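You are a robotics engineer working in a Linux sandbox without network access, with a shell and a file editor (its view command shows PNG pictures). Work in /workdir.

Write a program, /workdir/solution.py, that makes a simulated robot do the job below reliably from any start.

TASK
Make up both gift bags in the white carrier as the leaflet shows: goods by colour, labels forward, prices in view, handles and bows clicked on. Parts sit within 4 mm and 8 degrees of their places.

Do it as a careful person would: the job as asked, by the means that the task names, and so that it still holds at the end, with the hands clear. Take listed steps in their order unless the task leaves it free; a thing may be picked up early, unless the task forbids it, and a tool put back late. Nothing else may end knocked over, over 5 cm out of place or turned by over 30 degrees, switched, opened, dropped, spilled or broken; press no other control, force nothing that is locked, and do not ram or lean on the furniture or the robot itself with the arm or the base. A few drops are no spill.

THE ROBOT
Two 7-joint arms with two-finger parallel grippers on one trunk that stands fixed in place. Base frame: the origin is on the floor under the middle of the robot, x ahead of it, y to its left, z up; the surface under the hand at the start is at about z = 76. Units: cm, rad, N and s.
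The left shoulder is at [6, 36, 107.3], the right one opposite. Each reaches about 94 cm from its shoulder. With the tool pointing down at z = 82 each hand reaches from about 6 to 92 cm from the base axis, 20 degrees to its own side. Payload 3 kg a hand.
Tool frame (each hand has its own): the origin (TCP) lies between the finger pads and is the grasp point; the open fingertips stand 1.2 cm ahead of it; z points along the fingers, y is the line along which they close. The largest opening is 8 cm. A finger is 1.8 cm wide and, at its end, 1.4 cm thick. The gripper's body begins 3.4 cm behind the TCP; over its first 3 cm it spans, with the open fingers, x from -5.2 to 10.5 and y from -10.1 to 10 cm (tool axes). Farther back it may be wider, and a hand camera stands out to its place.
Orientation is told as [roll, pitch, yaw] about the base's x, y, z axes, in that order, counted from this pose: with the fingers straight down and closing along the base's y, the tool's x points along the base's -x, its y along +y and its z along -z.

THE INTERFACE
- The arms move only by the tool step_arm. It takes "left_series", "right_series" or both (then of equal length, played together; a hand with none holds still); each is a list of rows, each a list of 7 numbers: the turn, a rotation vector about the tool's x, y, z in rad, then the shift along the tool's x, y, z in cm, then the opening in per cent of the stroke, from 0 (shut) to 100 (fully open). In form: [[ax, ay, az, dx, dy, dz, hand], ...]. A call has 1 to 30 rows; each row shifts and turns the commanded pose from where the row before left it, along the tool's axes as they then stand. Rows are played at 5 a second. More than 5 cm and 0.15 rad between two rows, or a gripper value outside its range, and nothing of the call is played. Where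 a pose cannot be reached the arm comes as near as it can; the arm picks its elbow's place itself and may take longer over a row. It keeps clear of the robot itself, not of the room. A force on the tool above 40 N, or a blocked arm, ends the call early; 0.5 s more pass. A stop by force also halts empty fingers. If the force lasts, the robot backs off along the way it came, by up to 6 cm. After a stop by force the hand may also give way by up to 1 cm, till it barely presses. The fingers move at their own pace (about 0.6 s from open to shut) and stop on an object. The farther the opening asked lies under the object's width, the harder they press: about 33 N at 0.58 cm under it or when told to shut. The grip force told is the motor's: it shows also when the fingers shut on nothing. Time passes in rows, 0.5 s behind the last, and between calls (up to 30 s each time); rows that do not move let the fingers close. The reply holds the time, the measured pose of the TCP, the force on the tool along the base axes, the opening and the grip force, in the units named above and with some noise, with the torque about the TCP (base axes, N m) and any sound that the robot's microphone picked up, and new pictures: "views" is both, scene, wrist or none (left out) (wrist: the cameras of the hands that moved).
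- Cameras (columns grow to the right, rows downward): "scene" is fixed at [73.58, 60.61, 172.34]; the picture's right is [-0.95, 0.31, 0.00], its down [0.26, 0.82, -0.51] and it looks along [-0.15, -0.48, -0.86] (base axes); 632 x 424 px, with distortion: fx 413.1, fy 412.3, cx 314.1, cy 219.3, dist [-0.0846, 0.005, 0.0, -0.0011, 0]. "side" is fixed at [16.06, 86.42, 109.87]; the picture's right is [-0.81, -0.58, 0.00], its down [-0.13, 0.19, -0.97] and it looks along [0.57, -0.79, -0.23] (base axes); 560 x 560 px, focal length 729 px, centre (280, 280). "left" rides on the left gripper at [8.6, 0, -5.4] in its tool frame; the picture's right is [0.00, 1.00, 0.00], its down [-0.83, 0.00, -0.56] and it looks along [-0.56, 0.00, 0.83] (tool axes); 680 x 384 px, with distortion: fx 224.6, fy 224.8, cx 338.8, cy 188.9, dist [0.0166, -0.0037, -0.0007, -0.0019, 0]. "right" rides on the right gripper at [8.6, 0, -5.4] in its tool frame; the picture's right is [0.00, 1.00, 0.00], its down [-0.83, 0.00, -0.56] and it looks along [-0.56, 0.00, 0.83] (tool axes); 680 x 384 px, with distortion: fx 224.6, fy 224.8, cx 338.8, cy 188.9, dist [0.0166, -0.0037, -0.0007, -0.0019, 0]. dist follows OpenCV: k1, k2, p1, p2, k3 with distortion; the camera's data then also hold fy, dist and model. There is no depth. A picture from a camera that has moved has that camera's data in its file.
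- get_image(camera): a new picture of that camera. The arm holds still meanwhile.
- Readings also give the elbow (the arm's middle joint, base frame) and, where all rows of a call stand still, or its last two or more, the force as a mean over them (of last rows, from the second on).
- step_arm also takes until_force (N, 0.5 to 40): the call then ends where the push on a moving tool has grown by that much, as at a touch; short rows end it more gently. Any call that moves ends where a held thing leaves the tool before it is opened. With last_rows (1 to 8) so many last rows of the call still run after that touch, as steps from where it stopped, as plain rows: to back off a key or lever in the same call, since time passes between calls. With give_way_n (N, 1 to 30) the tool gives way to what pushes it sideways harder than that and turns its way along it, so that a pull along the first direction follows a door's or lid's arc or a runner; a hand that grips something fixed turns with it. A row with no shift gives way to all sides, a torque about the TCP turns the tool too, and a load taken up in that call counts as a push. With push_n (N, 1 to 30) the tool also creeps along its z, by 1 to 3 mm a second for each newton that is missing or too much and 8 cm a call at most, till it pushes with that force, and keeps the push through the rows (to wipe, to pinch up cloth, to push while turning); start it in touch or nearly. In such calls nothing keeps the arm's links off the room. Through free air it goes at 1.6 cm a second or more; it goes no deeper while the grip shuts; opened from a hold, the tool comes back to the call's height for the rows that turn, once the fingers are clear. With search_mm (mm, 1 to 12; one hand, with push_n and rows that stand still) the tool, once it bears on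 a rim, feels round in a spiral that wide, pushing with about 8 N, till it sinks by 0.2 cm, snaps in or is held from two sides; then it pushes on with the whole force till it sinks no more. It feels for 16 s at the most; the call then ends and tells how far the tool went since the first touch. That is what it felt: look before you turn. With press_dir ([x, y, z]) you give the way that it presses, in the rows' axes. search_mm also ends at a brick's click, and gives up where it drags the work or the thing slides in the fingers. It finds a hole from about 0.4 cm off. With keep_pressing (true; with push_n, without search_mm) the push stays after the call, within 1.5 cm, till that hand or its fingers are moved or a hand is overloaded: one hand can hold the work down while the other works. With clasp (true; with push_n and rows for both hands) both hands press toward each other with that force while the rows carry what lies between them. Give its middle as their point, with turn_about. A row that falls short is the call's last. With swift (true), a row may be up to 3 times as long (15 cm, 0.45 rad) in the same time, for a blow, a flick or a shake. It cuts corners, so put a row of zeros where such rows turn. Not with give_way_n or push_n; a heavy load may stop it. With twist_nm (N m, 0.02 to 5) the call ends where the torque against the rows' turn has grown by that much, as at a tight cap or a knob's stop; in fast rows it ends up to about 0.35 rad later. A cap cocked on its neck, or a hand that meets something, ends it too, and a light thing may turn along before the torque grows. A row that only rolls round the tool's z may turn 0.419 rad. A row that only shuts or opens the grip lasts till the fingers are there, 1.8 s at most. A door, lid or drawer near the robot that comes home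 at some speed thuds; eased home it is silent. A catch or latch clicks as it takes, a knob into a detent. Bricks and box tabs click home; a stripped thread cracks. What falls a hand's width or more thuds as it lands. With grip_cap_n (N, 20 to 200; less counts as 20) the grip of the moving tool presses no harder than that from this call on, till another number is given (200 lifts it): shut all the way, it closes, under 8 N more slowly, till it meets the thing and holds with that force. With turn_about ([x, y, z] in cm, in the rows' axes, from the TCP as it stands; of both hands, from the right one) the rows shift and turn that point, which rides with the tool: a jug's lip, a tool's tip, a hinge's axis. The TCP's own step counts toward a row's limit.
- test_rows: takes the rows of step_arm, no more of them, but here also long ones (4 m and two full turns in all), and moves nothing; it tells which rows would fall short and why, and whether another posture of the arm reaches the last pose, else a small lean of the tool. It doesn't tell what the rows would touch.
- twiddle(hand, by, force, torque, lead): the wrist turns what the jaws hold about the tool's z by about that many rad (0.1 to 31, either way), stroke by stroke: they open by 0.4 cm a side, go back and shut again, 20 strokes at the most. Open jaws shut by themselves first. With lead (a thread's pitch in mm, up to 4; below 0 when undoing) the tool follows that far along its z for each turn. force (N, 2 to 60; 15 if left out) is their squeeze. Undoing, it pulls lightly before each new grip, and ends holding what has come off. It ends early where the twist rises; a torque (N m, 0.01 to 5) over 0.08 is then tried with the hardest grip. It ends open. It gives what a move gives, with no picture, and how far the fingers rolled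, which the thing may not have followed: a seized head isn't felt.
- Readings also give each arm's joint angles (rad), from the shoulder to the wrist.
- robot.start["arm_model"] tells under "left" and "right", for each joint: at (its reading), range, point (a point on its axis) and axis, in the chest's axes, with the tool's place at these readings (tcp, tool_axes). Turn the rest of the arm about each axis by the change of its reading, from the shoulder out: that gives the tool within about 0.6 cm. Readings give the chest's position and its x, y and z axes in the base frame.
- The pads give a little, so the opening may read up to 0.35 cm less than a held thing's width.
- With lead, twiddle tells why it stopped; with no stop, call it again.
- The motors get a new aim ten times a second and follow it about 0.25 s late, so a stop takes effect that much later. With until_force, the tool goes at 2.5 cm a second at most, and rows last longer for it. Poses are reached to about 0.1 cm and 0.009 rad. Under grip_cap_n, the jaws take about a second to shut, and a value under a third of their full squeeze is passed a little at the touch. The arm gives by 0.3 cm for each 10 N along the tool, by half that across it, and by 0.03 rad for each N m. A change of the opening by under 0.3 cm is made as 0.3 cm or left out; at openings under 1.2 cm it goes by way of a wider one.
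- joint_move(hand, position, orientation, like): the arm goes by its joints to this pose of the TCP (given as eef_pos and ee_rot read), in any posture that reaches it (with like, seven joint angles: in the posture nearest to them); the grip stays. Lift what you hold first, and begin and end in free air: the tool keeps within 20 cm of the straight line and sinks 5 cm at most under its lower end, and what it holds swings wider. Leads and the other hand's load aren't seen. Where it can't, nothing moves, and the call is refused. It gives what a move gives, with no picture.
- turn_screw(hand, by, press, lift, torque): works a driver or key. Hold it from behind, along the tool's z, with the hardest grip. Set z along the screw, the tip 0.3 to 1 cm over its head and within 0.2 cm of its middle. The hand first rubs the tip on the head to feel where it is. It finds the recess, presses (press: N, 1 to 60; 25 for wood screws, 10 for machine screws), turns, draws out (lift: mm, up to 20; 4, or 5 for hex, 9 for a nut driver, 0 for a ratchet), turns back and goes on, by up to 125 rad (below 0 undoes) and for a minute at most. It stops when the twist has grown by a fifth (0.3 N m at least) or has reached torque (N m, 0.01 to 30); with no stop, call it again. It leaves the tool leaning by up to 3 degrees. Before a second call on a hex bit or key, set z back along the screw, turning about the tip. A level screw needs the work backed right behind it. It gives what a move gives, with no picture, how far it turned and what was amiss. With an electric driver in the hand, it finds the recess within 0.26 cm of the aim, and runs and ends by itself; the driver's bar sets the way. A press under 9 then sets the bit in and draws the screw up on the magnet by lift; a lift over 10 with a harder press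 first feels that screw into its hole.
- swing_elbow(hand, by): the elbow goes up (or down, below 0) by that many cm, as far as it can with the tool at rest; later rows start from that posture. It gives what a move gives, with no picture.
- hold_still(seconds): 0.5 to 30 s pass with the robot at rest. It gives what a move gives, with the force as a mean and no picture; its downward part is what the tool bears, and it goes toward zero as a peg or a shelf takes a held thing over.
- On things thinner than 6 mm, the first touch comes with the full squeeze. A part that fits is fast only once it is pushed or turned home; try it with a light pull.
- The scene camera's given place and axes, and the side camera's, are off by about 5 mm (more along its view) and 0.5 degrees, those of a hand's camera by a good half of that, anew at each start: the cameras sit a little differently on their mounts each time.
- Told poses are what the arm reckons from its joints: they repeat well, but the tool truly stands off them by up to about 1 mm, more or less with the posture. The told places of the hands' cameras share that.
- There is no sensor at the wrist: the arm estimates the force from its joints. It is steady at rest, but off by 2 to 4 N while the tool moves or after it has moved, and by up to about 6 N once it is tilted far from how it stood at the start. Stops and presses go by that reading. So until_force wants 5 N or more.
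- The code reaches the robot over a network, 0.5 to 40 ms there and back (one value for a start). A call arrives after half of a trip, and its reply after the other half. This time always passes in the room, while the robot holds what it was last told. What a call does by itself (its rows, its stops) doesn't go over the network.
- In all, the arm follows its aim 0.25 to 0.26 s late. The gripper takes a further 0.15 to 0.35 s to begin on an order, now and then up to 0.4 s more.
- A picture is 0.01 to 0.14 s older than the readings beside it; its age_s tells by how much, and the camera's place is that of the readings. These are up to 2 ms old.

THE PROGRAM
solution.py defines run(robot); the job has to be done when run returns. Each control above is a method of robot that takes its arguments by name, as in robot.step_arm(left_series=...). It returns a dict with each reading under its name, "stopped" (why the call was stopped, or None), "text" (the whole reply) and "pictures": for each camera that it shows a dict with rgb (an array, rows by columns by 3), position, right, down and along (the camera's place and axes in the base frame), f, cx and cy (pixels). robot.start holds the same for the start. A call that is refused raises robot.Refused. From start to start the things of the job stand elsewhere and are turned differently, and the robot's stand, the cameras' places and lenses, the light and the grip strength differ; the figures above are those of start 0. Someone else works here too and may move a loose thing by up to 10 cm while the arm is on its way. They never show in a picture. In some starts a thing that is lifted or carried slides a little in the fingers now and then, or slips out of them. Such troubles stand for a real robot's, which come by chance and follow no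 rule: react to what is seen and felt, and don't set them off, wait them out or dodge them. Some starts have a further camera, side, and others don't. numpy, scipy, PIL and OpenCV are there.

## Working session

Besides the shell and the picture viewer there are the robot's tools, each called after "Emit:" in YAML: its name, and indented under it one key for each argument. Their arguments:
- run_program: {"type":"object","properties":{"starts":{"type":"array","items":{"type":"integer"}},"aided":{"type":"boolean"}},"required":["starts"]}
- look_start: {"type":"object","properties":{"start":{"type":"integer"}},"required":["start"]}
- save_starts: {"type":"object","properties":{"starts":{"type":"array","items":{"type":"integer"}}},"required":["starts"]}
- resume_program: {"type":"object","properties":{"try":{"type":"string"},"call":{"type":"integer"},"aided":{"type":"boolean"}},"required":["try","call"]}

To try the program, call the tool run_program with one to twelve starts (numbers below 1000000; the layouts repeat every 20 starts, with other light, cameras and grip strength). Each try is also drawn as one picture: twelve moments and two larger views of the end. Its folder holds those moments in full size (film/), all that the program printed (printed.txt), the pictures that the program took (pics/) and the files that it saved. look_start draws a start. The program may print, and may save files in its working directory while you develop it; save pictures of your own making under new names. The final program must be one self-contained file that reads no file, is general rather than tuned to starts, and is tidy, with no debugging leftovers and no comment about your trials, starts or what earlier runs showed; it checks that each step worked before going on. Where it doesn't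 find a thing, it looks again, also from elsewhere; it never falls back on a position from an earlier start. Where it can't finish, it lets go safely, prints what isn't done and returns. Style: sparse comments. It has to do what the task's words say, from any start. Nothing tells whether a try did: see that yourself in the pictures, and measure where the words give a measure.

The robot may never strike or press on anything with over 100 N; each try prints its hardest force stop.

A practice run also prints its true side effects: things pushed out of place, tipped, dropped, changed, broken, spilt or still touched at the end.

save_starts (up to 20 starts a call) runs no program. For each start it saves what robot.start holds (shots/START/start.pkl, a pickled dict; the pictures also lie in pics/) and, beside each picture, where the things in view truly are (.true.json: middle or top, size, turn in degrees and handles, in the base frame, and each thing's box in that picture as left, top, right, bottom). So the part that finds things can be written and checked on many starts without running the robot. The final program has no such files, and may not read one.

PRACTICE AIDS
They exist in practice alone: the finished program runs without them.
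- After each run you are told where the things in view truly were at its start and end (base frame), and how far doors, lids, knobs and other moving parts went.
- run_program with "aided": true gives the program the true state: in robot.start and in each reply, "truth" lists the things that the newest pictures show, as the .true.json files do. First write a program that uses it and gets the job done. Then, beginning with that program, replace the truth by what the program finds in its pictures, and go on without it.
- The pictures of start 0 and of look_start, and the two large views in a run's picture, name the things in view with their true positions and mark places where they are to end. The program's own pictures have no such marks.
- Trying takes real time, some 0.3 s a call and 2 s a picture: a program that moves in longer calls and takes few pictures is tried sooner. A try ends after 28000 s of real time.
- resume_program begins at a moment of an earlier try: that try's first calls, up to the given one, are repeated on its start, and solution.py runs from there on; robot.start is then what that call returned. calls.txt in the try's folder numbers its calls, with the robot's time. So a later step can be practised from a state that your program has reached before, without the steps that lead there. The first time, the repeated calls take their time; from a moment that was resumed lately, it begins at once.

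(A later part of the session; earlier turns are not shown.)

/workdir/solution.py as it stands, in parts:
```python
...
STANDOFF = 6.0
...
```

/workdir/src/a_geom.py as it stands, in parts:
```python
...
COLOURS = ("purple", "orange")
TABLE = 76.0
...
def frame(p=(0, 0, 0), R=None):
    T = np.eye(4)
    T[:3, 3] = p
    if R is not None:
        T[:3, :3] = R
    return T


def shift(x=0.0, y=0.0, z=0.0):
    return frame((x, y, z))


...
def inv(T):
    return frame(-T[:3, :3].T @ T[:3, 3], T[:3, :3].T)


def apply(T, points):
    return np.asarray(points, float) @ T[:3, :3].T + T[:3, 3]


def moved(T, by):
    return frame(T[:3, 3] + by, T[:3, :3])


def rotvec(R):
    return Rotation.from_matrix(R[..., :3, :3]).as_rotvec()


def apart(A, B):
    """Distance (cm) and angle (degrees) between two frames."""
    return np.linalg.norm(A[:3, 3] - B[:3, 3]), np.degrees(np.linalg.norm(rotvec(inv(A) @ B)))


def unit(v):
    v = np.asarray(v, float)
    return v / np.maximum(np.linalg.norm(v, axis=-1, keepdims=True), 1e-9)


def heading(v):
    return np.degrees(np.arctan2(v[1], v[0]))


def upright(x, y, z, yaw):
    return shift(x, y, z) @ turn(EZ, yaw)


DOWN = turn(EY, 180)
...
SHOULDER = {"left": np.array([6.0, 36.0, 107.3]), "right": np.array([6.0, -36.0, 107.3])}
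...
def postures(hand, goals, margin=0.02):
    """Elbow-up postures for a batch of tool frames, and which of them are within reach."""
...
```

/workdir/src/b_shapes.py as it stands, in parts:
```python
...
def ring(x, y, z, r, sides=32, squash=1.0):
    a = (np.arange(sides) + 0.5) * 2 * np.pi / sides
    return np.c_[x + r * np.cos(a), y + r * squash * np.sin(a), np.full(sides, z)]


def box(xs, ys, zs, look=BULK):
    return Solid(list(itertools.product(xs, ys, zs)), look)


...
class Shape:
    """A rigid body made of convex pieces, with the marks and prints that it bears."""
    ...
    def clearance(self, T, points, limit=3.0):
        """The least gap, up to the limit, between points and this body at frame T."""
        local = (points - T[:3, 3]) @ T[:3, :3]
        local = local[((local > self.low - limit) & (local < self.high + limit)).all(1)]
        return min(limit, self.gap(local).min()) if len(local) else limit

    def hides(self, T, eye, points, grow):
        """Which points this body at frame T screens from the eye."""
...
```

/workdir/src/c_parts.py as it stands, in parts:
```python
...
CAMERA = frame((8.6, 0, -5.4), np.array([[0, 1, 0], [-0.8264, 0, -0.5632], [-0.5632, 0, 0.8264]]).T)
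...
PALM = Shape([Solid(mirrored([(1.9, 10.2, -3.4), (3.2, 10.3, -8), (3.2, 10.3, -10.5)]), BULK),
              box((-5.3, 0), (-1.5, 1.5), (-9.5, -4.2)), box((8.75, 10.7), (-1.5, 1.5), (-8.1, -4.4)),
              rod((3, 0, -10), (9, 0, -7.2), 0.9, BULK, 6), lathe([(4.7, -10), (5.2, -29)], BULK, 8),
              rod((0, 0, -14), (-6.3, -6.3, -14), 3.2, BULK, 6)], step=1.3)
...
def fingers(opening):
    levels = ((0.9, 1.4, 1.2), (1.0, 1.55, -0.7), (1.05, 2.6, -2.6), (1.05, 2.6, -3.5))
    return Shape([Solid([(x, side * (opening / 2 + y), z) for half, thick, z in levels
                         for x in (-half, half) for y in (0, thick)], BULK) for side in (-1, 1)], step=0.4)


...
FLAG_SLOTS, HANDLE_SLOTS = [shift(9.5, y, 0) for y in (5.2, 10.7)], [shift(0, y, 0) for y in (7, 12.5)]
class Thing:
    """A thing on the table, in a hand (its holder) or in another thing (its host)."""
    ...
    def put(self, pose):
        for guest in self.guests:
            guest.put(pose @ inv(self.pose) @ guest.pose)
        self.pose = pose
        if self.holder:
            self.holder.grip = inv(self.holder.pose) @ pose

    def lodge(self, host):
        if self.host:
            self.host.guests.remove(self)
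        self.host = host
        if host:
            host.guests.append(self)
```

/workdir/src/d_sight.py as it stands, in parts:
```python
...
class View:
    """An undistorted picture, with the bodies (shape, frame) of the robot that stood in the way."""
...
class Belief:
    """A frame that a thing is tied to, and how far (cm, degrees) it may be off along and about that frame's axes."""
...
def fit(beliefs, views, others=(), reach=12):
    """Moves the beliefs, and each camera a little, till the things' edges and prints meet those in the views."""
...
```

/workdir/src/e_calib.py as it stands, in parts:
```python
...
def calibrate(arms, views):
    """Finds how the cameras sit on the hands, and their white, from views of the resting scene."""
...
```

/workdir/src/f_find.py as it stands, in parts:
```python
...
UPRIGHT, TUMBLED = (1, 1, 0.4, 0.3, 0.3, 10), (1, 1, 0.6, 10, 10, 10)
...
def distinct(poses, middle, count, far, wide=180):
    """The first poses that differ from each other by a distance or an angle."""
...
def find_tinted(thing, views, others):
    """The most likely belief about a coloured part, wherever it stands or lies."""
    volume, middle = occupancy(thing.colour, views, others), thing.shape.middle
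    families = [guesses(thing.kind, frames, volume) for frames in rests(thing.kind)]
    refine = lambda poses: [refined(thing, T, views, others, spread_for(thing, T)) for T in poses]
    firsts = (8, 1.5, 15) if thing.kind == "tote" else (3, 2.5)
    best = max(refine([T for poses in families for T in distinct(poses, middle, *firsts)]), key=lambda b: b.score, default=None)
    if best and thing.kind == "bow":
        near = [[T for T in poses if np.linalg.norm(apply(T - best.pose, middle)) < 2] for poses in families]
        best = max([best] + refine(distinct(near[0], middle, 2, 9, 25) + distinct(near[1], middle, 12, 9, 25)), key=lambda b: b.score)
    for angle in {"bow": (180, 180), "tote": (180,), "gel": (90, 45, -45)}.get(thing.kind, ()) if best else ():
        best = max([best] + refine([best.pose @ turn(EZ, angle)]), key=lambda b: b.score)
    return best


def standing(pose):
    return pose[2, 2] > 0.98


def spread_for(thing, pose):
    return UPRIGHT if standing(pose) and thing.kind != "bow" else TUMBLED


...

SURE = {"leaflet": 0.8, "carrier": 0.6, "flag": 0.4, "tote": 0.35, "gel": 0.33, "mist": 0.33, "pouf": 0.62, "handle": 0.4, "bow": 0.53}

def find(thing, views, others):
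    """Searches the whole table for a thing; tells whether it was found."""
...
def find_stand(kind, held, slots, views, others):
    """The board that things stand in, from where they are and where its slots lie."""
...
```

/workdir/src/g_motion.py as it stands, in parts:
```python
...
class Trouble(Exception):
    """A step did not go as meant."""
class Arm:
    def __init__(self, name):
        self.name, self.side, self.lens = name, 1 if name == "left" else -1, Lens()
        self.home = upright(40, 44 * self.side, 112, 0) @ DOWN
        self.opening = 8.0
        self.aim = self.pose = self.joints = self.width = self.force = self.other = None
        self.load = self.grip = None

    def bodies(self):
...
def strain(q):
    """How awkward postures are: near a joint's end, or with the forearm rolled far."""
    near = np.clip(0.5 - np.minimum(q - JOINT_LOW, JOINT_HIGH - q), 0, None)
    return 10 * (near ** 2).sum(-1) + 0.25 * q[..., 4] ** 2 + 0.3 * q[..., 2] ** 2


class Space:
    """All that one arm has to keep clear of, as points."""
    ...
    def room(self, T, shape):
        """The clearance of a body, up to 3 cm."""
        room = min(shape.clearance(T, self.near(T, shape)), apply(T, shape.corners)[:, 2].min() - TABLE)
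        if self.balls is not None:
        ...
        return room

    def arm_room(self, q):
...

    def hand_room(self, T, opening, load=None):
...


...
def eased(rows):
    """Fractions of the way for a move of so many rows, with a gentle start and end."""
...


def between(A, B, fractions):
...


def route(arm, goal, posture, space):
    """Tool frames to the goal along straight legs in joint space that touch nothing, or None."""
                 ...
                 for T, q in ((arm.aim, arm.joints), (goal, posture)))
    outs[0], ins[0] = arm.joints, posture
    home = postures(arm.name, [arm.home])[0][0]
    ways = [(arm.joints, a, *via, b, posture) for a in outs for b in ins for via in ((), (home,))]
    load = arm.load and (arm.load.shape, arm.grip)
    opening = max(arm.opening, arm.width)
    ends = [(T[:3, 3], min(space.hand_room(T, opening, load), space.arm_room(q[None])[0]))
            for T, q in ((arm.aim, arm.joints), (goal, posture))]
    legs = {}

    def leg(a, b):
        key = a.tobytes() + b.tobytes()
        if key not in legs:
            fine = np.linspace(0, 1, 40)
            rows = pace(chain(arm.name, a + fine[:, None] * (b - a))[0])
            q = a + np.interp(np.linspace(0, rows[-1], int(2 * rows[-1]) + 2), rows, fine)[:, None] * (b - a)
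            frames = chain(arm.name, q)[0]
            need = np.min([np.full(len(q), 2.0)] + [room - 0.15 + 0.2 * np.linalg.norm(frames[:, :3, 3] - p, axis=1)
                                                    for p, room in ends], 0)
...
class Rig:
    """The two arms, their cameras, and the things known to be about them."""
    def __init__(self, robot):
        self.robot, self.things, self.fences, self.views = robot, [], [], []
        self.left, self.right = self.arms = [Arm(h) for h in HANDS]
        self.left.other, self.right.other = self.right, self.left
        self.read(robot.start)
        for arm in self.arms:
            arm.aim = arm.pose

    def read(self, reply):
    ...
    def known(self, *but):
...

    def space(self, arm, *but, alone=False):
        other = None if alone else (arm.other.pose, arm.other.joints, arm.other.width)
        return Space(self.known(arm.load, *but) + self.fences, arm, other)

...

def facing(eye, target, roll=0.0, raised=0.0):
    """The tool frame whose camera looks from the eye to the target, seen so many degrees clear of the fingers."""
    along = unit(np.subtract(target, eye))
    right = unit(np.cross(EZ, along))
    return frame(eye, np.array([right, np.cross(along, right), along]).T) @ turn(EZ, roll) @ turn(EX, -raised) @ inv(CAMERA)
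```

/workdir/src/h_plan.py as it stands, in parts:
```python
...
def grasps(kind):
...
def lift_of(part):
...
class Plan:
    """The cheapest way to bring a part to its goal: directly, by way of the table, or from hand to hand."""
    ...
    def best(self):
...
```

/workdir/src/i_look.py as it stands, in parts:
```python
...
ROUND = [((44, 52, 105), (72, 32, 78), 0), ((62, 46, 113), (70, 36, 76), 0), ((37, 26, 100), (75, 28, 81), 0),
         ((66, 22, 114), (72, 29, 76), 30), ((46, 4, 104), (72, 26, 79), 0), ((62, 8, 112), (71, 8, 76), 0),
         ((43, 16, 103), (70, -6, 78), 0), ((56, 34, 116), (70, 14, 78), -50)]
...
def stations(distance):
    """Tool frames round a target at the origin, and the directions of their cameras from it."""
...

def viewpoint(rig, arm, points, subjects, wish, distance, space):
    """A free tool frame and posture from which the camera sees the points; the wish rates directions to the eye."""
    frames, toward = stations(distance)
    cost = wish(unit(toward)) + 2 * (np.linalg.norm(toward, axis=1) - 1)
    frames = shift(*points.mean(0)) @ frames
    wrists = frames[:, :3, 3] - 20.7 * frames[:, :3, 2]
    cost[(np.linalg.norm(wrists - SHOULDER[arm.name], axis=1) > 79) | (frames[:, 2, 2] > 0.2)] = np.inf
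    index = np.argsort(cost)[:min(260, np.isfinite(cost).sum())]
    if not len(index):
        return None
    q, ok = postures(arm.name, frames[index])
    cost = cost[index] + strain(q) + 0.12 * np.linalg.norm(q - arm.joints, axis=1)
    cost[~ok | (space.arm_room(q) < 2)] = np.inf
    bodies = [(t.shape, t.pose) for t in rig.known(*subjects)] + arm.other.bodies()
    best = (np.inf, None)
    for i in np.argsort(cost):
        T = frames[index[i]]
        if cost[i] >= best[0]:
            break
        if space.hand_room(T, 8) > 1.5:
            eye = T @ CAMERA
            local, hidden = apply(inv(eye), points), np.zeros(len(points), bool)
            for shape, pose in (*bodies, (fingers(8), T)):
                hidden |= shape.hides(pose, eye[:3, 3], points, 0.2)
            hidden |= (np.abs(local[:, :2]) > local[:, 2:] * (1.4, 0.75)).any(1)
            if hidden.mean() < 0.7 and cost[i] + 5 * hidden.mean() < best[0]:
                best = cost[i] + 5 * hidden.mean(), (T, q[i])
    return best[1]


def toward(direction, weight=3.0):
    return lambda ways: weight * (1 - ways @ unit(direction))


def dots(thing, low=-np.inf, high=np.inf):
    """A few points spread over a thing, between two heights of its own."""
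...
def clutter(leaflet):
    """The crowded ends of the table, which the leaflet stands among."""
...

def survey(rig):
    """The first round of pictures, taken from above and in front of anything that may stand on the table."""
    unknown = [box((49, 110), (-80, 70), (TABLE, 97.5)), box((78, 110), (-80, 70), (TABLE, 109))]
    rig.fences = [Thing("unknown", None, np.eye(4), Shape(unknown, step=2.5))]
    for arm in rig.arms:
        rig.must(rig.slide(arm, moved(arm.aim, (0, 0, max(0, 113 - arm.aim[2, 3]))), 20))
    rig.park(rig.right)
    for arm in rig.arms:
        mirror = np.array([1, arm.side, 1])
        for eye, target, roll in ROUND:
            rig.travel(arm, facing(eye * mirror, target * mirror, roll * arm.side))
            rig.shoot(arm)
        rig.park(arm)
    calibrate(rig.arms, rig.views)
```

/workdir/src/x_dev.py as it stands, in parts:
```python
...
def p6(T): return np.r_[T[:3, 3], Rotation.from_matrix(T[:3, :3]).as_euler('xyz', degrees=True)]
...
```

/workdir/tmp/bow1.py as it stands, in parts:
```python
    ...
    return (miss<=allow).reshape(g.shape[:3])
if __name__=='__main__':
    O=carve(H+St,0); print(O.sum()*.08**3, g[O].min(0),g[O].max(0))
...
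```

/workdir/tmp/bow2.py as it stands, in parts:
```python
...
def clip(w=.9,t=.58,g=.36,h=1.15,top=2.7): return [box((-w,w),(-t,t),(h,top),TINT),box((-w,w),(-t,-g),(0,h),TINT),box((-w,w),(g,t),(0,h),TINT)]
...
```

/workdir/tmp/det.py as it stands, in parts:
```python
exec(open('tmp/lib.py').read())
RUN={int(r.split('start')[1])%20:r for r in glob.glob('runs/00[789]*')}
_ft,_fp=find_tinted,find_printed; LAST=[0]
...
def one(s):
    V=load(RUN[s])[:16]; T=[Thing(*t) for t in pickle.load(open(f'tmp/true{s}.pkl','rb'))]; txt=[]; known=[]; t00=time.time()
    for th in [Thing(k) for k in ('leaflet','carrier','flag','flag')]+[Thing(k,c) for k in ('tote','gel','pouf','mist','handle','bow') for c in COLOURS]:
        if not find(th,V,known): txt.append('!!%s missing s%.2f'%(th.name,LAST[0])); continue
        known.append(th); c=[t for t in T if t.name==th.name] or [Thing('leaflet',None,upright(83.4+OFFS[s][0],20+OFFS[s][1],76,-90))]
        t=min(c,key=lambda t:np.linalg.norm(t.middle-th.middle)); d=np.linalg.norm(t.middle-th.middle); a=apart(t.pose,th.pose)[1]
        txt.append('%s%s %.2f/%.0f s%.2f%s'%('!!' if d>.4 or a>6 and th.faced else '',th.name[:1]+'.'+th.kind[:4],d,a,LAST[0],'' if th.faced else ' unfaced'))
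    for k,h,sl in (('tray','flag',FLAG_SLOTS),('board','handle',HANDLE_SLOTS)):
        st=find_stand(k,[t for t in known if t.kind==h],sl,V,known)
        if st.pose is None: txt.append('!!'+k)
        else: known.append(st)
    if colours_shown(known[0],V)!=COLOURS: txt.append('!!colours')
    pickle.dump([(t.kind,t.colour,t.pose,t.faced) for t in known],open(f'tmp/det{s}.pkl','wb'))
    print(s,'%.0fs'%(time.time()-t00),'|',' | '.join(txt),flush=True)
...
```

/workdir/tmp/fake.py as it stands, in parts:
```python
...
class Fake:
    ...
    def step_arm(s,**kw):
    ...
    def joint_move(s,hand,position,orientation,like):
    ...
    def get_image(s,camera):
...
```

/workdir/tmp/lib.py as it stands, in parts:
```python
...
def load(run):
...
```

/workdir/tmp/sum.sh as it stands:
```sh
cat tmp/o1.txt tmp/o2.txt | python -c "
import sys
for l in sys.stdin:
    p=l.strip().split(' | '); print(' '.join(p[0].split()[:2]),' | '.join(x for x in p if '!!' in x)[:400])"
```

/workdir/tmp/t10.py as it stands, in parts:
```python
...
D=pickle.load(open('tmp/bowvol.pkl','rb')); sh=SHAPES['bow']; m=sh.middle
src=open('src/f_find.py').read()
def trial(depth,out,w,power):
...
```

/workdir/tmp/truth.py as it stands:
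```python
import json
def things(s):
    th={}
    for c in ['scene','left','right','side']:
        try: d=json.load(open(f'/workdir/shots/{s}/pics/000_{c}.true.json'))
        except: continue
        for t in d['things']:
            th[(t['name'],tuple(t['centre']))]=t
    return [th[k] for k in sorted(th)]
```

```bash
cd /workdir && python - <<'E'
s=open('src/f_find.py').read()
s=s.replace('''    best = max(refine([T for poses in families for T in distinct(poses, middle, *firsts)]), key=lambda b: b.score, default=None)
''','''    best = max(refine([T for poses in families for T in distinct(poses, middle, *firsts)]),
               key=lambda b: b.score + 0.2 * (standing(b.pose) and thing.kind != "bow"), default=None)
''')
s=s.replace('"gel": 0.33, "mist": 0.33, "pouf": 0.62, "handle": 0.4, "bow": 0.53}','"gel": 0.27, "mist": 0.3, "pouf": 0.62, "handle": 0.4, "bow": 0.42}')
open('src/f_find.py','w').write(s)

s=open('src/g_motion.py').read()
s=s.replace("        self.load = self.grip = None\n","        self.load = self.grip = self.grasp = None\n")
s=s.replace("self.robot, self.things, self.fences, self.views = robot, [], [], []","self.robot, self.things, self.fences, self.overview = robot, [], [], []")
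a=s.index('    def space(self, arm'); b=s.index('def facing')
s=s[:a]+'''    def space(self, arm, *but, alone=False, also=()):
        other = None if alone else (arm.other.pose, arm.other.joints, arm.other.width)
        return Space([*self.known(arm.load, *but), *self.fences, *also], arm, other)

    def play(self, arm, path, still=0, **options):
        """Leads the tool through these frames; returns why it stopped early, or None."""
        frames = [arm.aim, *path] + [path[-1] if path else arm.aim] * still
        rows = [[*rotvec(D), *D[:3, 3], arm.opening / 0.08] for D in (inv(A) @ B for A, B in zip(frames, frames[1:]))]
        for i in range(0, len(rows), 30):
            self.read(self.robot.step_arm(**{arm.name + "_series": np.array(rows[i:i + 30]).tolist()}, **options))
            arm.aim = frames[min(i + 30, len(rows))]
            far, wide = apart(arm.pose, arm.aim)
            if "push_n" in options:
                arm.aim = arm.pose
            elif self.reply["stopped"] or far > 1.5 or wide > 5:
                arm.aim = arm.pose
                return self.reply["stopped"] or "the pose was not reached"
        return None

    def slide(self, arm, goal, speed=10.0, **options):
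        """A straight move at so many cm a second."""
        far, wide = apart(arm.aim, goal)
        return self.play(arm, between(arm.aim, goal, eased(max(5 * far / speed, wide / 6))), **options)

    def creep(self, arm, goal, speed=4.0, **options):
        """A straight move that makes up for how far the tool now stands from its aim."""
        return self.slide(arm, goal @ inv(arm.pose) @ arm.aim, speed, **options)

    def must(self, stop):
        if stop:
            raise Trouble(stop)

    def reach(self, arm, goal, posture=None, still=2):
        """Moves round all that is known, if there is a way; tells whether there was."""
        if np.less(apart(arm.aim, goal), (0.01, 0.1)).all():
            return True
        path = route(arm, goal, postures(arm.name, [goal])[0][0] if posture is None else posture, self.space(arm))
        if path is not None:
            self.must(self.play(arm, path, still))
        return path is not None

    def travel(self, arm, goal):
        """Like reach, but sends the other hand home if it is in the way."""
        if not self.reach(arm, goal) and not (self.park(arm.other) and self.reach(arm, goal)):
            raise Trouble(f"no free way for the {arm.name} hand")

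    def park(self, arm):
        if not self.reach(arm, arm.home, still=0):
            return False
        easy = postures(arm.name, [arm.home])[0][0]
        if np.abs(arm.joints - easy).max() > 0.7 and not arm.load:
            self.read(self.robot.joint_move(hand=arm.name, position=arm.home[:3, 3].tolist(),
                                            orientation=[0, 0, 0], like=easy.tolist()))
            arm.aim = arm.pose
        return True

    def set_jaws(self, arm, opening, **options):
        arm.opening = float(np.clip(opening, 0, 8))
        return self.play(arm, [], 2, **options)

    def shoot(self, arm):
        picture = self.robot.get_image(camera=arm.name)["pictures"][arm.name]
        return View(picture, arm.lens, arm.bodies()[:1] + arm.other.bodies())


'''+s[b:]
s=s.replace('''    legs = {}

    def leg(a, b):''','''    if ends[1][1] < -0.3:
        return None
    legs = {}

    def leg(a, b):''')
open('src/g_motion.py','w').write(s)

s=open('src/i_look.py').read()
a=s.index('def viewpoint'); b=s.index('def toward')
s=s[:a]+'''def viewpoints(rig, arm, points, subjects, wish, distance, space):
    """Free tool frames and postures from which the camera sees the points; the wish rates directions to the eye."""
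    frames, ways = stations(distance)
    cost = wish(unit(ways)) + 2 * (np.linalg.norm(ways, axis=1) - 1)
    frames = shift(*points.mean(0)) @ frames
    wrists = frames[:, :3, 3] - 20.7 * frames[:, :3, 2]
    cost[(np.linalg.norm(wrists - SHOULDER[arm.name], axis=1) > 79) | (frames[:, 2, 2] > 0.2)] = np.inf
    index = np.argsort(cost)[:min(300, np.isfinite(cost).sum())]
    if not len(index):
        return []
    q, ok = postures(arm.name, frames[index], 0.1)
    cost = cost[index] + strain(q) + 0.12 * np.linalg.norm(q - arm.joints, axis=1)
    cost[~ok | (space.arm_room(q) < 2)] = np.inf
    bodies = [(t.shape, t.pose) for t in rig.known(*subjects)] + arm.other.bodies()
    found = []
    for i in np.argsort(cost)[:np.isfinite(cost).sum()]:
        T = frames[index[i]]
        if len(found) > 2 and cost[i] >= found[2][0]:
            break
        if space.hand_room(T, 8) > 1.5:
            eye = T @ CAMERA
            local, hidden = apply(inv(eye), points), np.zeros(len(points), bool)
            for shape, pose in (*bodies, (fingers(8), T)):
                hidden |= shape.hides(pose, eye[:3, 3], points, 0.2)
            hidden |= (np.abs(local[:, :2]) > local[:, 2:] * (1.4, 0.75)).any(1)
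            if hidden.mean() < 0.7:
                found = sorted(found + [(cost[i] + 5 * hidden.mean(), T, q[i])], key=lambda f: f[0])
    return [f[1:] for f in found[:3]]


def glances(rig, arm, points, subjects, count, distance=17, wish=None, taken=(), also=()):
    """Pictures of the points from places that differ from each other and from those of the views taken."""
    views, space = [], rig.space(arm, also=also)
    arm.opening = 8.0
    for _ in range(count):
        used = [unit(v.pose[:3, 3] - points.mean(0)) for v in (*taken, *views)]
        rate = lambda ways: (wish(ways) if wish else 0) + sum((4 * np.clip(ways @ u, 0, 1) ** 2 for u in used), 0 * ways[:, 0])
        if any(rig.reach(arm, *spot) for spot in viewpoints(rig, arm, points, subjects, rate, distance, space)):
            views.append(rig.shoot(arm))
    return views


'''+s[b:]
a=s.index('def survey')
s=s[:a]+'''def circuit(rig, lift=0):
    """A round of pictures, taken from above and in front of anything that may stand on the table."""
    unknown = [box((49, 110), (-80, 70), (TABLE, 97.5)), box((78, 110), (-80, 70), (TABLE, 109))]
    fences, views = rig.fences, []
    for arm in rig.arms:
        if arm.pose[0, 3] > 42 and not (rig.known() and rig.park(arm)):
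            rig.must(rig.slide(arm, moved(arm.aim, (0, 0, max(0, 113 - arm.aim[2, 3]))), 20))
    rig.fences = fences + [Thing("unknown", None, np.eye(4), Shape(unknown, step=2.5))]
    try:
        rig.park(rig.right)
        for arm in rig.arms:
            mirror, arm.opening = np.array([1, arm.side, 1]), 8.0
            for eye, target, roll in ROUND:
                if rig.reach(arm, facing(np.add(eye, (0, 2 * lift, lift)) * mirror, target * mirror, roll * arm.side)):
                    views.append(rig.shoot(arm))
            rig.park(arm)
    finally:
        rig.fences = fences
    return views


def take_stock(rig):
    """Calibrates the cameras and finds all the things of the job, with a second round for any that is missed."""
    wanted = [Thing(kind) for kind in ("leaflet", "carrier", "flag", "flag")]
    wanted += [Thing(kind, colour) for kind in ("tote", "gel", "pouf", "mist", "handle", "bow") for colour in COLOURS]
    rig.things, rig.overview = wanted, circuit(rig)
    calibrate(rig.arms, rig.overview)
    for lift in (0, 3):
        missed = [t for t in wanted if t.pose is None]
        if missed and lift:
            rig.overview += circuit(rig, lift)
        for thing in missed:
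            find(thing, rig.overview, rig.known())
    for kind, held, slots in (("tray", "flag", FLAG_SLOTS), ("board", "handle", HANDLE_SLOTS)):
        rig.things.append(find_stand(kind, [t for t in rig.known() if t.kind == held], slots, rig.overview, rig.known()))
    rig.fences = [clutter(t) for t in rig.known() if t.kind == "leaflet"]
'''
open('src/i_look.py','w').write(s)
E
cat > src/k_work.py <<'E'


# ---------------------------------------------------------------- handling the parts

# How far (cm, degrees) a thing may be from where it is thought to be, along and about its own axes or the tool's.
RESTING, LYING, HOSTING = (0.5, 0.5, 0.08, 0.3, 0.3, 3), (0.4, 0.4, 0.3, 5, 5, 5), (0.3, 0.3, 0.08, 0.4, 0.4, 2)
GRIPPED, RELEASED = (0.3, 0.1, 0.3, 1.5, 4, 2), (0.3, 0.3, 0.3, 3, 3, 4)
CLICKS = ("handle", "bow")
LOW = lambda ways: 3 * ways[:, 2] ** 2
HIGH = lambda ways: 6 * (ways[:, 2] - 0.7) ** 2


class Astray(Trouble):
    """A part is not where it was thought to be."""


class Job:
    def __init__(self, rig):
        self.rig = rig

    def measure(self, views, *beliefs, reach=12):
        things = [b.thing for b in beliefs]
        fit(beliefs, views, self.rig.known(*things), reach)
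        for belief in beliefs[::-1]:
            belief.thing.put(belief.pose)
        return beliefs

    def in_hand(self, part):
        return Belief(part, part.holder.pose, GRIPPED)

    def as_host(self, host):
        return Belief(host, host.pose, HOSTING)

    def confirm(self, part, view):
        """Checks in a close picture that a resting part has stayed, and refines its pose."""
        spread = RELEASED if part.host else RESTING if spread_for(part, part.pose) is UPRIGHT else LYING
        belief = Belief(part, frame(part.middle), spread)
        fit([belief], [view], self.rig.known(part), 20)
        far, wide = apart(belief.pose @ frame(part.shape.middle), part.pose @ frame(part.shape.middle))
        if belief.score < STAYED[part.kind] or far > 0.7 or wide > 10:
            raise Astray(f"the {part.name} has moved")
        part.put(between(part.pose, belief.pose, [0.6])[0])

    def seek(self, part):
        """Looks for a part round where it was last, then all over the table."""
        rig, last = self.rig, part.middle
        part.lodge(None)
        before, part.pose = part.pose, None
        points = ring(*last[:2], TABLE + 4, 8, 12)
        arms = sorted(rig.arms, key=lambda arm: -arm.side * last[1])
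        views = glances(rig, arms[0], points, [], 4, 30, HIGH)
        rig.park(arms[0])
        if not find(part, views, rig.known()) and not find(part, views + circuit(rig), rig.known()):
            raise Trouble(f"the {part.name} was not found again")

    def take(self, arm, part, grasp):
        """Shuts the hand on a part that it stands off from."""
        rig, goal = self.rig, part.pose @ grasp.frame
        rig.must(rig.creep(arm, goal @ shift(0, 0, -STANDOFF + 1.5), 6))
        rig.creep(arm, goal, 2.5, until_force=7)
        if apart(arm.pose, goal)[0] > 0.4:
            rig.slide(arm, arm.pose @ shift(0, 0, -4), 6)
            raise Astray(f"something was in the way of the hand at the {part.name}")
        rig.set_jaws(arm, 0)
        if not self.grips(arm, grasp):
            rig.set_jaws(arm, grasp.opening)
            rig.slide(arm, goal @ shift(0, 0, -STANDOFF), 6)
            raise Astray(f"the hand missed the {part.name}")

    def grips(self, arm, grasp):
        return 0.5 * grasp.width - 0.03 < arm.width < grasp.width + 0.6

    def adopt(self, arm, part, grasp):
        part.lodge(None)
        arm.load, arm.grasp, part.holder = part, grasp, arm
        part.put(part.pose)

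    def let_go(self, arm):
        if arm.load.holder is arm:
            arm.load.holder = None
        arm.load = None
        self.rig.set_jaws(arm, arm.grasp.opening)
        self.rig.must(self.rig.slide(arm, arm.aim @ shift(0, 0, -STANDOFF), 6))

    def fetch(self, part, step):
        rig, arm, grasp, lift = self.rig, step.arm, step.grasp, lift_of(part)
        rig.park(arm.other)
        arm.opening = grasp.opening
        rig.travel(arm, part.pose @ grasp.frame @ shift(0, 0, -STANDOFF))
        self.confirm(part, rig.shoot(arm))
        self.take(arm, part, grasp)
        self.adopt(arm, part, grasp)
        rig.must(rig.slide(arm, moved(arm.aim, (0, 0, lift)), 5))
        self.still_held(arm)

    def still_held(self, arm):
        if not self.grips(arm, arm.grasp):
            part, arm.load.holder, arm.load = arm.load, None, None
            raise Astray(f"the {part.name} slipped out of the hand")

    def carry(self, part, pose):
        arm = part.holder
        self.rig.travel(arm, pose @ inv(arm.grip))
        self.still_held(arm)

    def turn_to_view(self, part):
        """Shows a held part to the other hand's camera from all sides, till its label or leaf is seen."""
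        rig, arm, views = self.rig, part.holder, []
        middle = (58, 6 * arm.side, 101 + part.shape.middle[2] - part.shape.high[2] / 2)
        for yaw in (0, 90, -90, 170, -170):
            pose = upright(*middle, yaw) @ DOWN @ arm.grip
            tool = upright(*middle, yaw) @ DOWN

    def rest(self, part, pose):
        rig, arm = self.rig, part.holder
        rig.park(arm.other)
        self.carry(part, moved(pose, (0, 0, LIFT[part.kind])))
        views = [rig.shoot(arm)] + glances(rig, arm.other, dots(part), [part], 1, 20, LOW)
        self.measure(views, self.in_hand(part))
        rig.must(rig.creep(arm, moved(pose, (0, 0, 1)) @ inv(arm.grip)))
        rig.creep(arm, moved(pose, (0, 0, -0.5)) @ inv(arm.grip), 1, until_force=6)
        self.let_go(arm)
        part.put(upright(*part.pose[:2, 3], TABLE, heading(part.pose[:3, 0])))
        self.measure([rig.shoot(arm.other)], Belief(part, part.pose, RESTING))

    def hand_over(self, part, step):
        rig, giver, taker = self.rig, part.holder, part.holder.other
        rig.park(taker)
        self.carry(part, step.pose)
        views = [rig.shoot(giver)]
        views += glances(rig, taker, dots(part), [part], 2, 15, taken=views)
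        self.measure(views, self.in_hand(part), reach=20)
        taker.opening = step.taken.opening
        if not rig.reach(taker, part.pose @ step.taken.frame @ shift(0, 0, -STANDOFF)):
            raise Trouble(f"no free way for the {taker.name} hand")
        self.measure(views + [rig.shoot(taker)], self.in_hand(part))
        self.take(taker, part, step.taken)
        self.adopt(taker, part, step.taken)
        self.let_go(giver)
        self.still_held(taker)
        rig.park(giver)

    def line_up(self, part, host, seat, height):
        """Brings a held part to just above its seat, by pictures from both hands."""
        rig, arm = self.rig, part.holder
        above = lambda: moved(host.pose @ seat, (0, 0, height)) @ inv(arm.grip)
        sweep = [Thing("hand", None, moved(above(), (0, 0, -f * height)), PALM) for f in (0.5, 1)]
        points = np.vstack([dots(part), dots(host, host.shape.high[2] - 3)])
        views = [rig.shoot(arm)]
        views += glances(rig, arm.other, points, [part, host], 2, 17, LOW, views, sweep)
        for _ in range(3):
            self.measure(views, self.in_hand(part), self.as_host(host), reach=20)
            far, wide = apart(arm.pose, above())
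            rig.must(rig.creep(arm, above()))
            if far < 0.5 and wide < 2:
                break
            views = [rig.shoot(a) for a in rig.arms]
        rig.must(rig.creep(arm, above()))

    def seat(self, part, host, seat):
        rig, arm = self.rig, part.holder
        rig.park(arm.other)
        self.carry(part, moved(host.pose @ seat, (0, 0, HOVER[part.kind])))
        self.line_up(part, host, seat, HOVER[part.kind])
        at = lambda height: moved(host.pose @ seat, (0, 0, height)) @ inv(arm.grip)
        short = lambda: part.pose[2, 3] - (host.pose @ seat)[2, 3]
        rig.creep(arm, at(1), 2.5, until_force=7)
        if short() < 1.3:
            rig.creep(arm, at(-1.2), 1, until_force=6)
        if part.kind in CLICKS:
            rig.play(arm, [], 12, push_n=27, press_dir=(-arm.pose[2, :3]).tolist())
        self.let_go(arm)
        part.lodge(host)
        self.measure([rig.shoot(a) for a in rig.arms], Belief(part, frame(part.middle), RELEASED), self.as_host(host))

    def install(self, part, host, seat):
        for _ in range(8):
            try:
                if part.host is host:
                    return True
                step = Plan(self.rig, part, host.pose @ seat).best()
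                if step is None:
                    raise Trouble(f"no way was found to handle the {part.name}")
                if not part.holder:
                    self.fetch(part, step)
                elif step.action == "rest":
                    self.rest(part, step.pose)
                elif step.action == "pass":
                    self.hand_over(part, step)
                else:
                    self.seat(part, host, seat)
            except Astray as trouble:
                print(trouble)
                self.seek(part)


STAYED = {"tote": 0.3, "flag": 0.3, "pouf": 0.5, "gel": 0.2, "mist": 0.2, "handle": 0.3, "bow": 0.35}
E
bash tmp/sum.sh | tail -12
```

```text
8 45s 
9 47s 
10 49s !!o.bow 0.41/41 s0.54
11 46s !!p.gel 44.78/91 s0.50 unfaced | !!p.mist 35.69/175 s0.35 unfaced | !!purple bow missing s0.31 | !!orange bow missing s0.46
12 44s !!o.bow 0.19/10 s0.58
13 45s 
14 45s 
15 44s 
16 45s 
17 37s !!purple gel missing s0.30 | !!o.gel 0.41/27 s0.44 unfaced | !!p.mist 0.28/124 s0.52 | !!p.hand 0.41/0 s0.48
18 48s 
19 46s !!l.leaf 1.96/1 s3.54 | !!p.mist 0.03/179 s0.76
```

```bash
cd /workdir && cat > tmp/plan.py <<'E'
exec(open('tmp/lib.py').read())
RUN={int(r.split('start')[1])%20:r for r in glob.glob('runs/00[789]*')}
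def world(s):
    rig=Rig(type('R',(),{'start':pickle.load(open(f'shots/{s}/start.pkl','rb'))})); rig.overview=load(RUN[s])[:16]
    D=[Thing(*t[:3]) for t in pickle.load(open(f'tmp/det{s}.pkl','rb'))]; T=[Thing(*t) for t in pickle.load(open(f'tmp/true{s}.pkl','rb'))]
    rig.things=T+[t for t in D if t.kind in('leaflet','tray','board')]; rig.fences=[clutter(t) for t in D if t.kind=='leaflet']
    for t in T:
        if t.kind=='flag': t.pose=upright(*t.pose[:3,3],heading(t.pose[:3,0]))
    for f,c in zip(sorted([t for t in T if t.kind=='flag'],key=lambda t:t.pose[0,3]),('orange','purple')): f.name=c+' flag'
    return rig,{t.name:t for t in rig.things}
def simulate(rig,p,goal):
    txt=''; st=None
    for _ in range(6):
        st=Plan(rig,p,goal).best()
        if st is None: txt+='!!NONE'; break
        if not p.holder: txt+='%s(%.1f)'%(st.arm.name[0].upper(),st.cost); a,g=st.arm,st.grasp
        elif st.action=='seat': break
        elif st.action=='rest': p.holder.load=None; p.holder=None; p.pose=st.pose; txt+='_'; continue
        else: p.holder.load=None; a,g=p.holder.other,st.taken; p.pose=st.pose; txt+='>'+a.name[0].upper()
        p.holder=a; a.load=p; a.grasp=g; a.grip=inv(g.frame)
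    if p.holder: p.holder.load=None; p.holder=None
    return txt
if __name__=='__main__':
  for s in map(int,sys.argv[2:]):
    rig,by=world(s); out=[]; t0=time.time()
    for k in ('tote','flag','pouf','gel','mist','handle','bow'):
        for c in (('orange','purple') if k in('tote','flag','pouf') else COLOURS):
            p=by[c+' '+k]; goal=by['carrier'].pose@POCKETS[COLOURS.index(c)] if k=='tote' else by[c+(' handle' if k=='bow' else ' tote')].pose@SEAT[k]
            if sys.argv[1]=='all' or k in sys.argv[1]: out.append(c[0]+'.'+k[:2]+' '+simulate(rig,p,goal))
            p.pose=goal
    print(s,'%.0fs'%(time.time()-t0),' '.join(o for o in out),flush=True)
E
export OMP_NUM_THREADS=1 OPENBLAS_NUM_THREADS=1; timeout 550 python tmp/plan.py all 0 1 2 3 4 5 6 7 8 9 > tmp/o1.txt 2>&1 & timeout 550 python tmp/plan.py all 10 11 12 13 14 15 16 17 18 19 > tmp/o2.txt 2>&1; wait; cat tmp/o1.txt tmp/o2.txt
```

```text
0 10s o.to L(0.6) p.to L(0.6) o.fl L(1.3) p.fl !!NONE o.po L(1.3) p.po L(0.9) p.ge R(1.1) o.ge R(0.7) p.mi R(4.5)_L(0.6) o.mi R(0.6) p.ha R(0.9) o.ha R(0.9) p.bo !!NONE o.bo R(0.9)
1 6s o.to L(0.6) p.to L(0.6) o.fl L(1.3) p.fl !!NONE o.po L(1.4) p.po L(0.9) p.ge R(1.9) o.ge R(0.6) p.mi R(0.9) o.mi R(0.6) p.ha R(0.9) o.ha R(0.9) p.bo !!NONE o.bo !!NONE
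2 8s o.to L(0.7) p.to L(0.6) o.fl L(1.1) p.fl L(2.7) o.po L(1.9) p.po L(1.0) p.ge R(4.5)_L(0.8) o.ge R(1.0) p.mi R(2.1) o.mi R(1.2) p.ha R(1.6) o.ha R(1.4) p.bo R(5.1)>L o.bo R(8.0)>L
3 8s o.to L(0.6) p.to L(0.6) o.fl L(1.2) p.fl !!NONE o.po L(1.2) p.po L(1.2) p.ge R(4.7)_L(0.8) o.ge R(1.0) p.mi R(3.1) o.mi R(0.9) p.ha R(1.6) o.ha R(1.4) p.bo R(5.5)>L o.bo R(8.2)>L>R
4 7s o.to L(0.6) p.to L(0.6) o.fl L(1.3) p.fl !!NONE o.po L(1.3) p.po L(0.9) p.ge R(1.1) o.ge R(0.7) p.mi R(1.1) o.mi R(0.6) p.ha R(0.9) o.ha R(0.9) p.bo R(5.3)>L o.bo !!NONE
5 8s o.to L(0.6) p.to L(0.6) o.fl L(1.2) p.fl L(1.9) o.po L(1.3) p.po R(0.9) p.ge R(0.8) o.ge R(0.7) p.mi R(0.7) o.mi R(0.6) p.ha R(0.7) o.ha R(0.7) p.bo R(7.5)>L o.bo !!NONE
6 6s o.to L(0.6) p.to L(0.6) o.fl L(0.8) p.fl !!NONE o.po L(1.3) p.po L(0.9) p.ge R(3.1) o.ge R(1.0) p.mi L(1.8) o.mi R(0.9) p.ha R(1.7) o.ha R(0.9) p.bo !!NONE o.bo R(0.9)
7 5s o.to L(1.2) p.to L(0.6) o.fl L(2.2) p.fl L(1.2) o.po R(1.2) p.po L(0.9) p.ge R(5.0) o.ge R(0.9) p.mi R(2.2) o.mi R(0.9) p.ha R(1.1) o.ha R(1.2) p.bo !!NONE o.bo R(8.4)>L
8 5s o.to L(0.7) p.to L(0.6) o.fl L(1.3) p.fl !!NONE o.po L(2.5) p.po L(0.9) p.ge R(3.4) o.ge R(1.6) p.mi R(2.9) o.mi R(0.9) p.ha R(1.6) o.ha R(1.4) p.bo R(5.1)>L o.bo R(6.3)>L
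9 6s o.to L(0.9) p.to L(0.6) o.fl L(2.7) p.fl !!NONE o.po L(1.4) p.po L(0.9) p.ge R(1.6) o.ge R(0.8) p.mi R(0.9) o.mi R(0.6) p.ha R(0.9) o.ha R(0.9) p.bo !!NONE o.bo R(0.9)
10 6s o.to L(0.9) p.to L(0.6) o.fl L(2.3) p.fl L(2.7) o.po L(3.7) p.po L(0.9) p.ge R(2.0) o.ge R(0.9) p.mi R(1.8) o.mi R(0.9) p.ha R(1.1) o.ha R(1.4) p.bo R(2.9) o.bo !!NONE
11 6s o.to L(0.6) p.to L(0.6) o.fl L(0.8) p.fl !!NONE o.po L(1.3) p.po L(0.9) p.ge R(1.7) o.ge R(0.6) p.mi !!NONE o.mi R(0.6) p.ha R(1.0) o.ha R(0.9) p.bo R(5.7)>L o.bo R(5.5)>L
12 5s o.to L(0.6) p.to L(0.6) o.fl L(1.3) p.fl !!NONE o.po L(1.4) p.po L(0.9) p.ge R(3.0) o.ge R(1.2) p.mi R(1.8) o.mi R(0.8) p.ha R(1.6) o.ha R(1.4) p.bo L(1.3) o.bo R(8.8)>L
13 6s o.to L(1.0) p.to L(1.4) o.fl L(9.8) p.fl !!NONE o.po L(1.3) p.po L(0.9) p.ge R(1.7) o.ge R(0.9) p.mi R(1.1) o.mi R(0.6) p.ha R(1.1) o.ha R(0.9) p.bo !!NONE o.bo R(0.6)
14 6s o.to R(1.6) p.to L(0.6) o.fl L(12.3)>R>L p.fl !!NONE o.po L(5.1)_R(1.0) p.po L(1.2) p.ge R(1.7) o.ge R(1.1) p.mi R(1.1) o.mi R(0.7) p.ha R(0.9) o.ha R(1.4) p.bo R(7.4)>L o.bo R(0.9)
15 8s o.to L(0.6) p.to L(0.6) o.fl L(0.7) p.fl L(2.7) o.po L(1.3) p.po L(0.9) p.ge R(1.0) o.ge R(0.8) p.mi R(1.1) o.mi R(0.6) p.ha R(0.9) o.ha R(0.7) p.bo L(5.1)>R o.bo !!NONE
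16 7s o.to R(1.5) p.to L(0.6) o.fl !!NONE p.fl !!NONE o.po L(5.4)_R(1.2) p.po R(1.0) p.ge R(1.6) o.ge R(0.9) p.mi R(1.3) o.mi R(0.7) p.ha R(0.9) o.ha R(1.4) p.bo R(6.0)>L o.bo R(10.5)>L>R
17 7s o.to L(0.9) p.to L(0.6) o.fl L(2.9) p.fl !!NONE o.po L(3.6) p.po R(0.9) p.ge R(1.0) o.ge R(0.8) p.mi R(1.1) o.mi R(0.6) p.ha R(0.9) o.ha R(0.9) p.bo R(6.6)>L o.bo R(0.9)
18 6s o.to L(1.2) p.to L(0.6) o.fl R(2.1) p.fl L(1.2) o.po R(1.7) p.po L(0.9) p.ge R(1.0) o.ge R(0.8) p.mi R(0.8) o.mi R(0.6) p.ha R(0.7) o.ha R(0.9) p.bo R(8.1)>L o.bo R(0.7)
19 7s o.to L(0.6) p.to L(0.6) o.fl L(0.8) p.fl !!NONE o.po L(1.3) p.po L(0.9) p.ge L(1.4) o.ge R(0.8) p.mi !!NONE o.mi R(0.6) p.ha R(1.1) o.ha R(0.7) p.bo !!NONE o.bo R(0.9)
```

```bash
cd /workdir && cat > tmp/why.py <<'E'
import sys; A=sys.argv[1:]; __name__='x'
exec(open('tmp/plan.py').read())
def why(rig,p,pose,rise,G,top=6):
    for arm in rig.arms:
        sp=rig.space(arm,p,alone=True); R=[]
        for i,g in enumerate(G):
            T=pose@g.frame
            if T[2,2]>.3: continue
            q,ok=postures(arm.name,np.array([T,moved(T,(0,0,rise)),T@shift(0,0,-6)]),.08)
            if not ok.all(): continue
            tips=min(sp.room(T@shift(0,0,-d),fingers(g.opening)) for d in (0,2,4)); palm=min(sp.room(U,PALM) for U in (T,T@shift(0,0,-3),T@shift(0,0,-6),moved(T,(0,0,rise))))
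            who=lambda sh:min(rig.known(p)+rig.fences,key=lambda t:sh.clearance(T,apply(t.pose,t.shape.skin))).name
            R.append((min(tips-.12,palm-.5,sp.arm_room(q).min()-.5),'%s #%d w%.1f tips %.2f(%s) palm %.2f(%s) arm %.1f z'%(arm.name,i,g.width,tips,who(fingers(g.opening)),palm,who(PALM),sp.arm_room(q).min()),T[:3,2]))
        for r in sorted(R,key=lambda r:-r[0])[:top]: print('  ',*r[1:])
for s in map(int,A[1:]):
  rig,by=world(s)
  for k in ('tote','flag','pouf','gel','mist','handle','bow'):
    for c in (('orange','purple') if k in('tote','flag','pouf') else COLOURS):
        p=by[c+' '+k]; goal=by['carrier'].pose@POCKETS[COLOURS.index(c)] if k=='tote' else by[c+(' handle' if k=='bow' else ' tote')].pose@SEAT[k]
        if A[0] in p.name:
            P=Plan(rig,p,goal)
            if P.best() is None:
                print(s,p.name,p6(p.pose),'now',np.isfinite(P.now).sum(1),'last',np.isfinite(P.last).sum(1))
                if not np.isfinite(P.now).any(): why(rig,p,p.pose,LIFT[k],grasps(k),2)
                if not np.isfinite(P.last).any(): print(' seat'); why(rig,p,goal,HOVER[k],[g for g in grasps(k) if g.seats],2)
        p.pose=goal
E
export OMP_NUM_THREADS=1 OPENBLAS_NUM_THREADS=1; python tmp/why.py flag 0 3 16 > tmp/o1.txt 2>&1 & python tmp/why.py bow 0 1 4 5 6 7 9 10 13 15 19 > tmp/o2.txt 2>&1; wait; cat tmp/o1.txt tmp/o2.txt
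```

```text
0 purple flag [ 80.95  22.    76.76   0.     0.   -90.  ] now [0 0] last [21 21]
   left #11 w4.2 tips 2.49(leaflet) palm 0.30(orange pouf) arm 19.9 z [ 0.26  0.   -0.97]
   left #12 w4.2 tips 1.84(purple tote) palm 0.20(leaflet) arm 15.2 z [ 0.5   0.   -0.87]
3 purple flag [ 85.95  27.    76.76   0.     0.   -90.  ] now [0 0] last [19 13]
   left #11 w4.2 tips 2.36(leaflet) palm 0.30(orange pouf) arm 20.0 z [ 0.26  0.   -0.97]
   left #12 w4.2 tips 2.23(purple tote) palm 0.20(leaflet) arm 15.4 z [ 0.5   0.   -0.87]
16 orange flag [ 80.45  12.    76.76   0.     0.   -90.  ] now [8 0] last [ 0 23]
16 purple flag [ 85.95  12.    76.76   0.     0.   -90.  ] now [0 0] last [13 19]
   left #11 w4.2 tips 2.34(purple tote) palm 0.30(orange pouf) arm 19.8 z [ 0.26  0.   -0.97]
   left #12 w4.2 tips 2.15(purple tote) palm 0.18(leaflet) arm 15.1 z [ 0.5   0.   -0.87]
0 purple bow [  60.42  -17.02   76.66   81.6     1.37 -104.68] now [2 2] last [13  8]
1 purple bow [ 54.11 -20.77  76.6   70.16  -0.86  78.11] now [2 2] last [13  7]
1 orange bow [ 70.76 -24.68  79.42 102.02   5.13 -97.02] now [0 0] last [ 4 13]
   left #27 w3.0 tips -2.34(board) palm -7.22(purple tote) arm -4.8 z [-0.12 -0.99 -0.09]
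   left #29 w3.0 tips -2.52(board) palm -7.70(orange tote) arm -2.3 z [ 0.13 -0.99 -0.03]
   right #67 w1.8 tips 0.38(board) palm -1.37(orange handle) arm 18.2 z [-0.04  0.1  -0.99]
   right #66 w1.8 tips 0.38(board) palm -1.37(orange handle) arm 18.2 z [-0.04  0.1  -0.99]
4 orange bow [ 71.03 -25.39  79.73 105.23   5.48  98.73] now [0 0] last [ 5 15]
   right #62 w1.8 tips 0.89(board) palm -1.53(orange tote) arm 10.6 z [ 0.5  -0.01 -0.86]
   right #63 w1.8 tips 0.89(board) palm -1.53(orange tote) arm 10.6 z [ 0.5  -0.01 -0.86]
5 orange bow [ 67.23 -27.14  77.39  59.13  -4.18 176.77] now [0 0] last [ 5 17]
   left #14 w3.3 tips -0.91(orange tote) palm -3.29(orange tote) arm -0.8 z [ 0.42 -0.77 -0.48]
   left #15 w3.3 tips -0.91(orange tote) palm -3.29(orange tote) arm -0.8 z [ 0.42 -0.77 -0.48]
   right #70 w1.8 tips 0.04(board) palm -0.29(board) arm 3.5 z [-0.05  0.28 -0.96]
   right #56 w1.8 tips -0.34(board) palm -0.41(board) arm 3.3 z [-0.05  0.28 -0.96]
6 purple bow [  64.22   -8.94   77.26   84.16   -6.88 -101.04] now [2 2] last [17  4]
7 purple bow [  66.65  -19.92   77.4    85.38   -7.84 -123.21] now [0 0] last [9 4]
   left #71 w1.8 tips 0.52(board) palm -0.04(orange tote) arm 13.7 z [ 0.08 -0.21 -0.97]
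   left #70 w1.8 tips 0.52(board) palm -0.04(orange tote) arm 13.7 z [ 0.08 -0.21 -0.97]
   right #71 w1.8 tips 0.52(board) palm -0.04(orange tote) arm 15.1 z [ 0.08 -0.21 -0.97]
   right #70 w1.8 tips 0.52(board) palm -0.04(orange tote) arm 15.1 z [ 0.08 -0.21 -0.97]
9 purple bow [ 53.91 -27.61  76.66  71.62   7.27 122.37] now [0 0] last [13  7]
   left #70 w1.8 tips 0.08(board) palm 3.00(carrier) arm 14.2 z [ 0.12 -0.07 -0.99]
   left #71 w1.8 tips 0.08(board) palm 3.00(carrier) arm 14.2 z [ 0.12 -0.07 -0.99]
   right #70 w1.8 tips 0.08(board) palm 3.00(carrier) arm 14.3 z [ 0.12 -0.07 -0.99]
   right #71 w1.8 tips 0.08(board) palm 3.00(carrier) arm 14.3 z [ 0.12 -0.07 -0.99]
10 orange bow [  76.14  -24.09   79.39 -102.15   -8.06   90.16] now [0 0] last [2 9]
   left #74 w3.0 tips -2.28(board) palm -7.19(carrier) arm -0.2 z [ 0.26 -0.96 -0.08]
   left #20 w3.3 tips -2.67(board) palm -7.58(orange tote) arm 0.5 z [ 0.26 -0.96 -0.08]
   right #108 w1.8 tips 0.19(board) palm -0.98(orange tote) arm 17.9 z [-0.05  0.14 -0.99]
   right #109 w1.8 tips 0.19(board) palm -0.98(orange tote) arm 17.9 z [-0.05  0.14 -0.99]
13 purple bow [ 56.37 -20.52  76.73  70.15  -6.04  63.08] now [2 2] last [15  6]
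15 orange bow [  67.69  -19.61   77.71  -84.51    0.27 -163.31] now [0 0] last [ 7 15]
   left #109 w1.8 tips -0.18(board) palm -0.97(orange flag) arm -1.0 z [ 0.11 -0.34 -0.94]
   left #95 w1.8 tips -0.18(board) palm -0.97(orange flag) arm -1.5 z [ 0.11 -0.34 -0.94]
   right #104 w1.8 tips -0.18(board) palm 1.08(board) arm 16.0 z [-0.04  0.16 -0.99]
   right #105 w1.8 tips -0.18(board) palm 0.35(orange tote) arm 16.0 z [-0.04  0.16 -0.99]
19 purple bow [ 57.14 -13.73  79.45 111.87   4.77 172.43] now [0 0] last [19  6]
   left #69 w1.8 tips 0.99(board) palm 0.28(orange bow) arm 13.5 z [ 0.03 -0.38 -0.93]
   left #66 w1.8 tips 0.87(board) palm 0.21(orange bow) arm 16.8 z [ 0.07 -0.13 -0.99]
   right #69 w1.8 tips 0.99(board) palm 0.28(orange bow) arm 15.3 z [ 0.03 -0.38 -0.93]
   right #66 w1.8 tips 0.87(board) palm 0.21(orange bow) arm 17.7 z [ 0.07 -0.13 -0.99]
```

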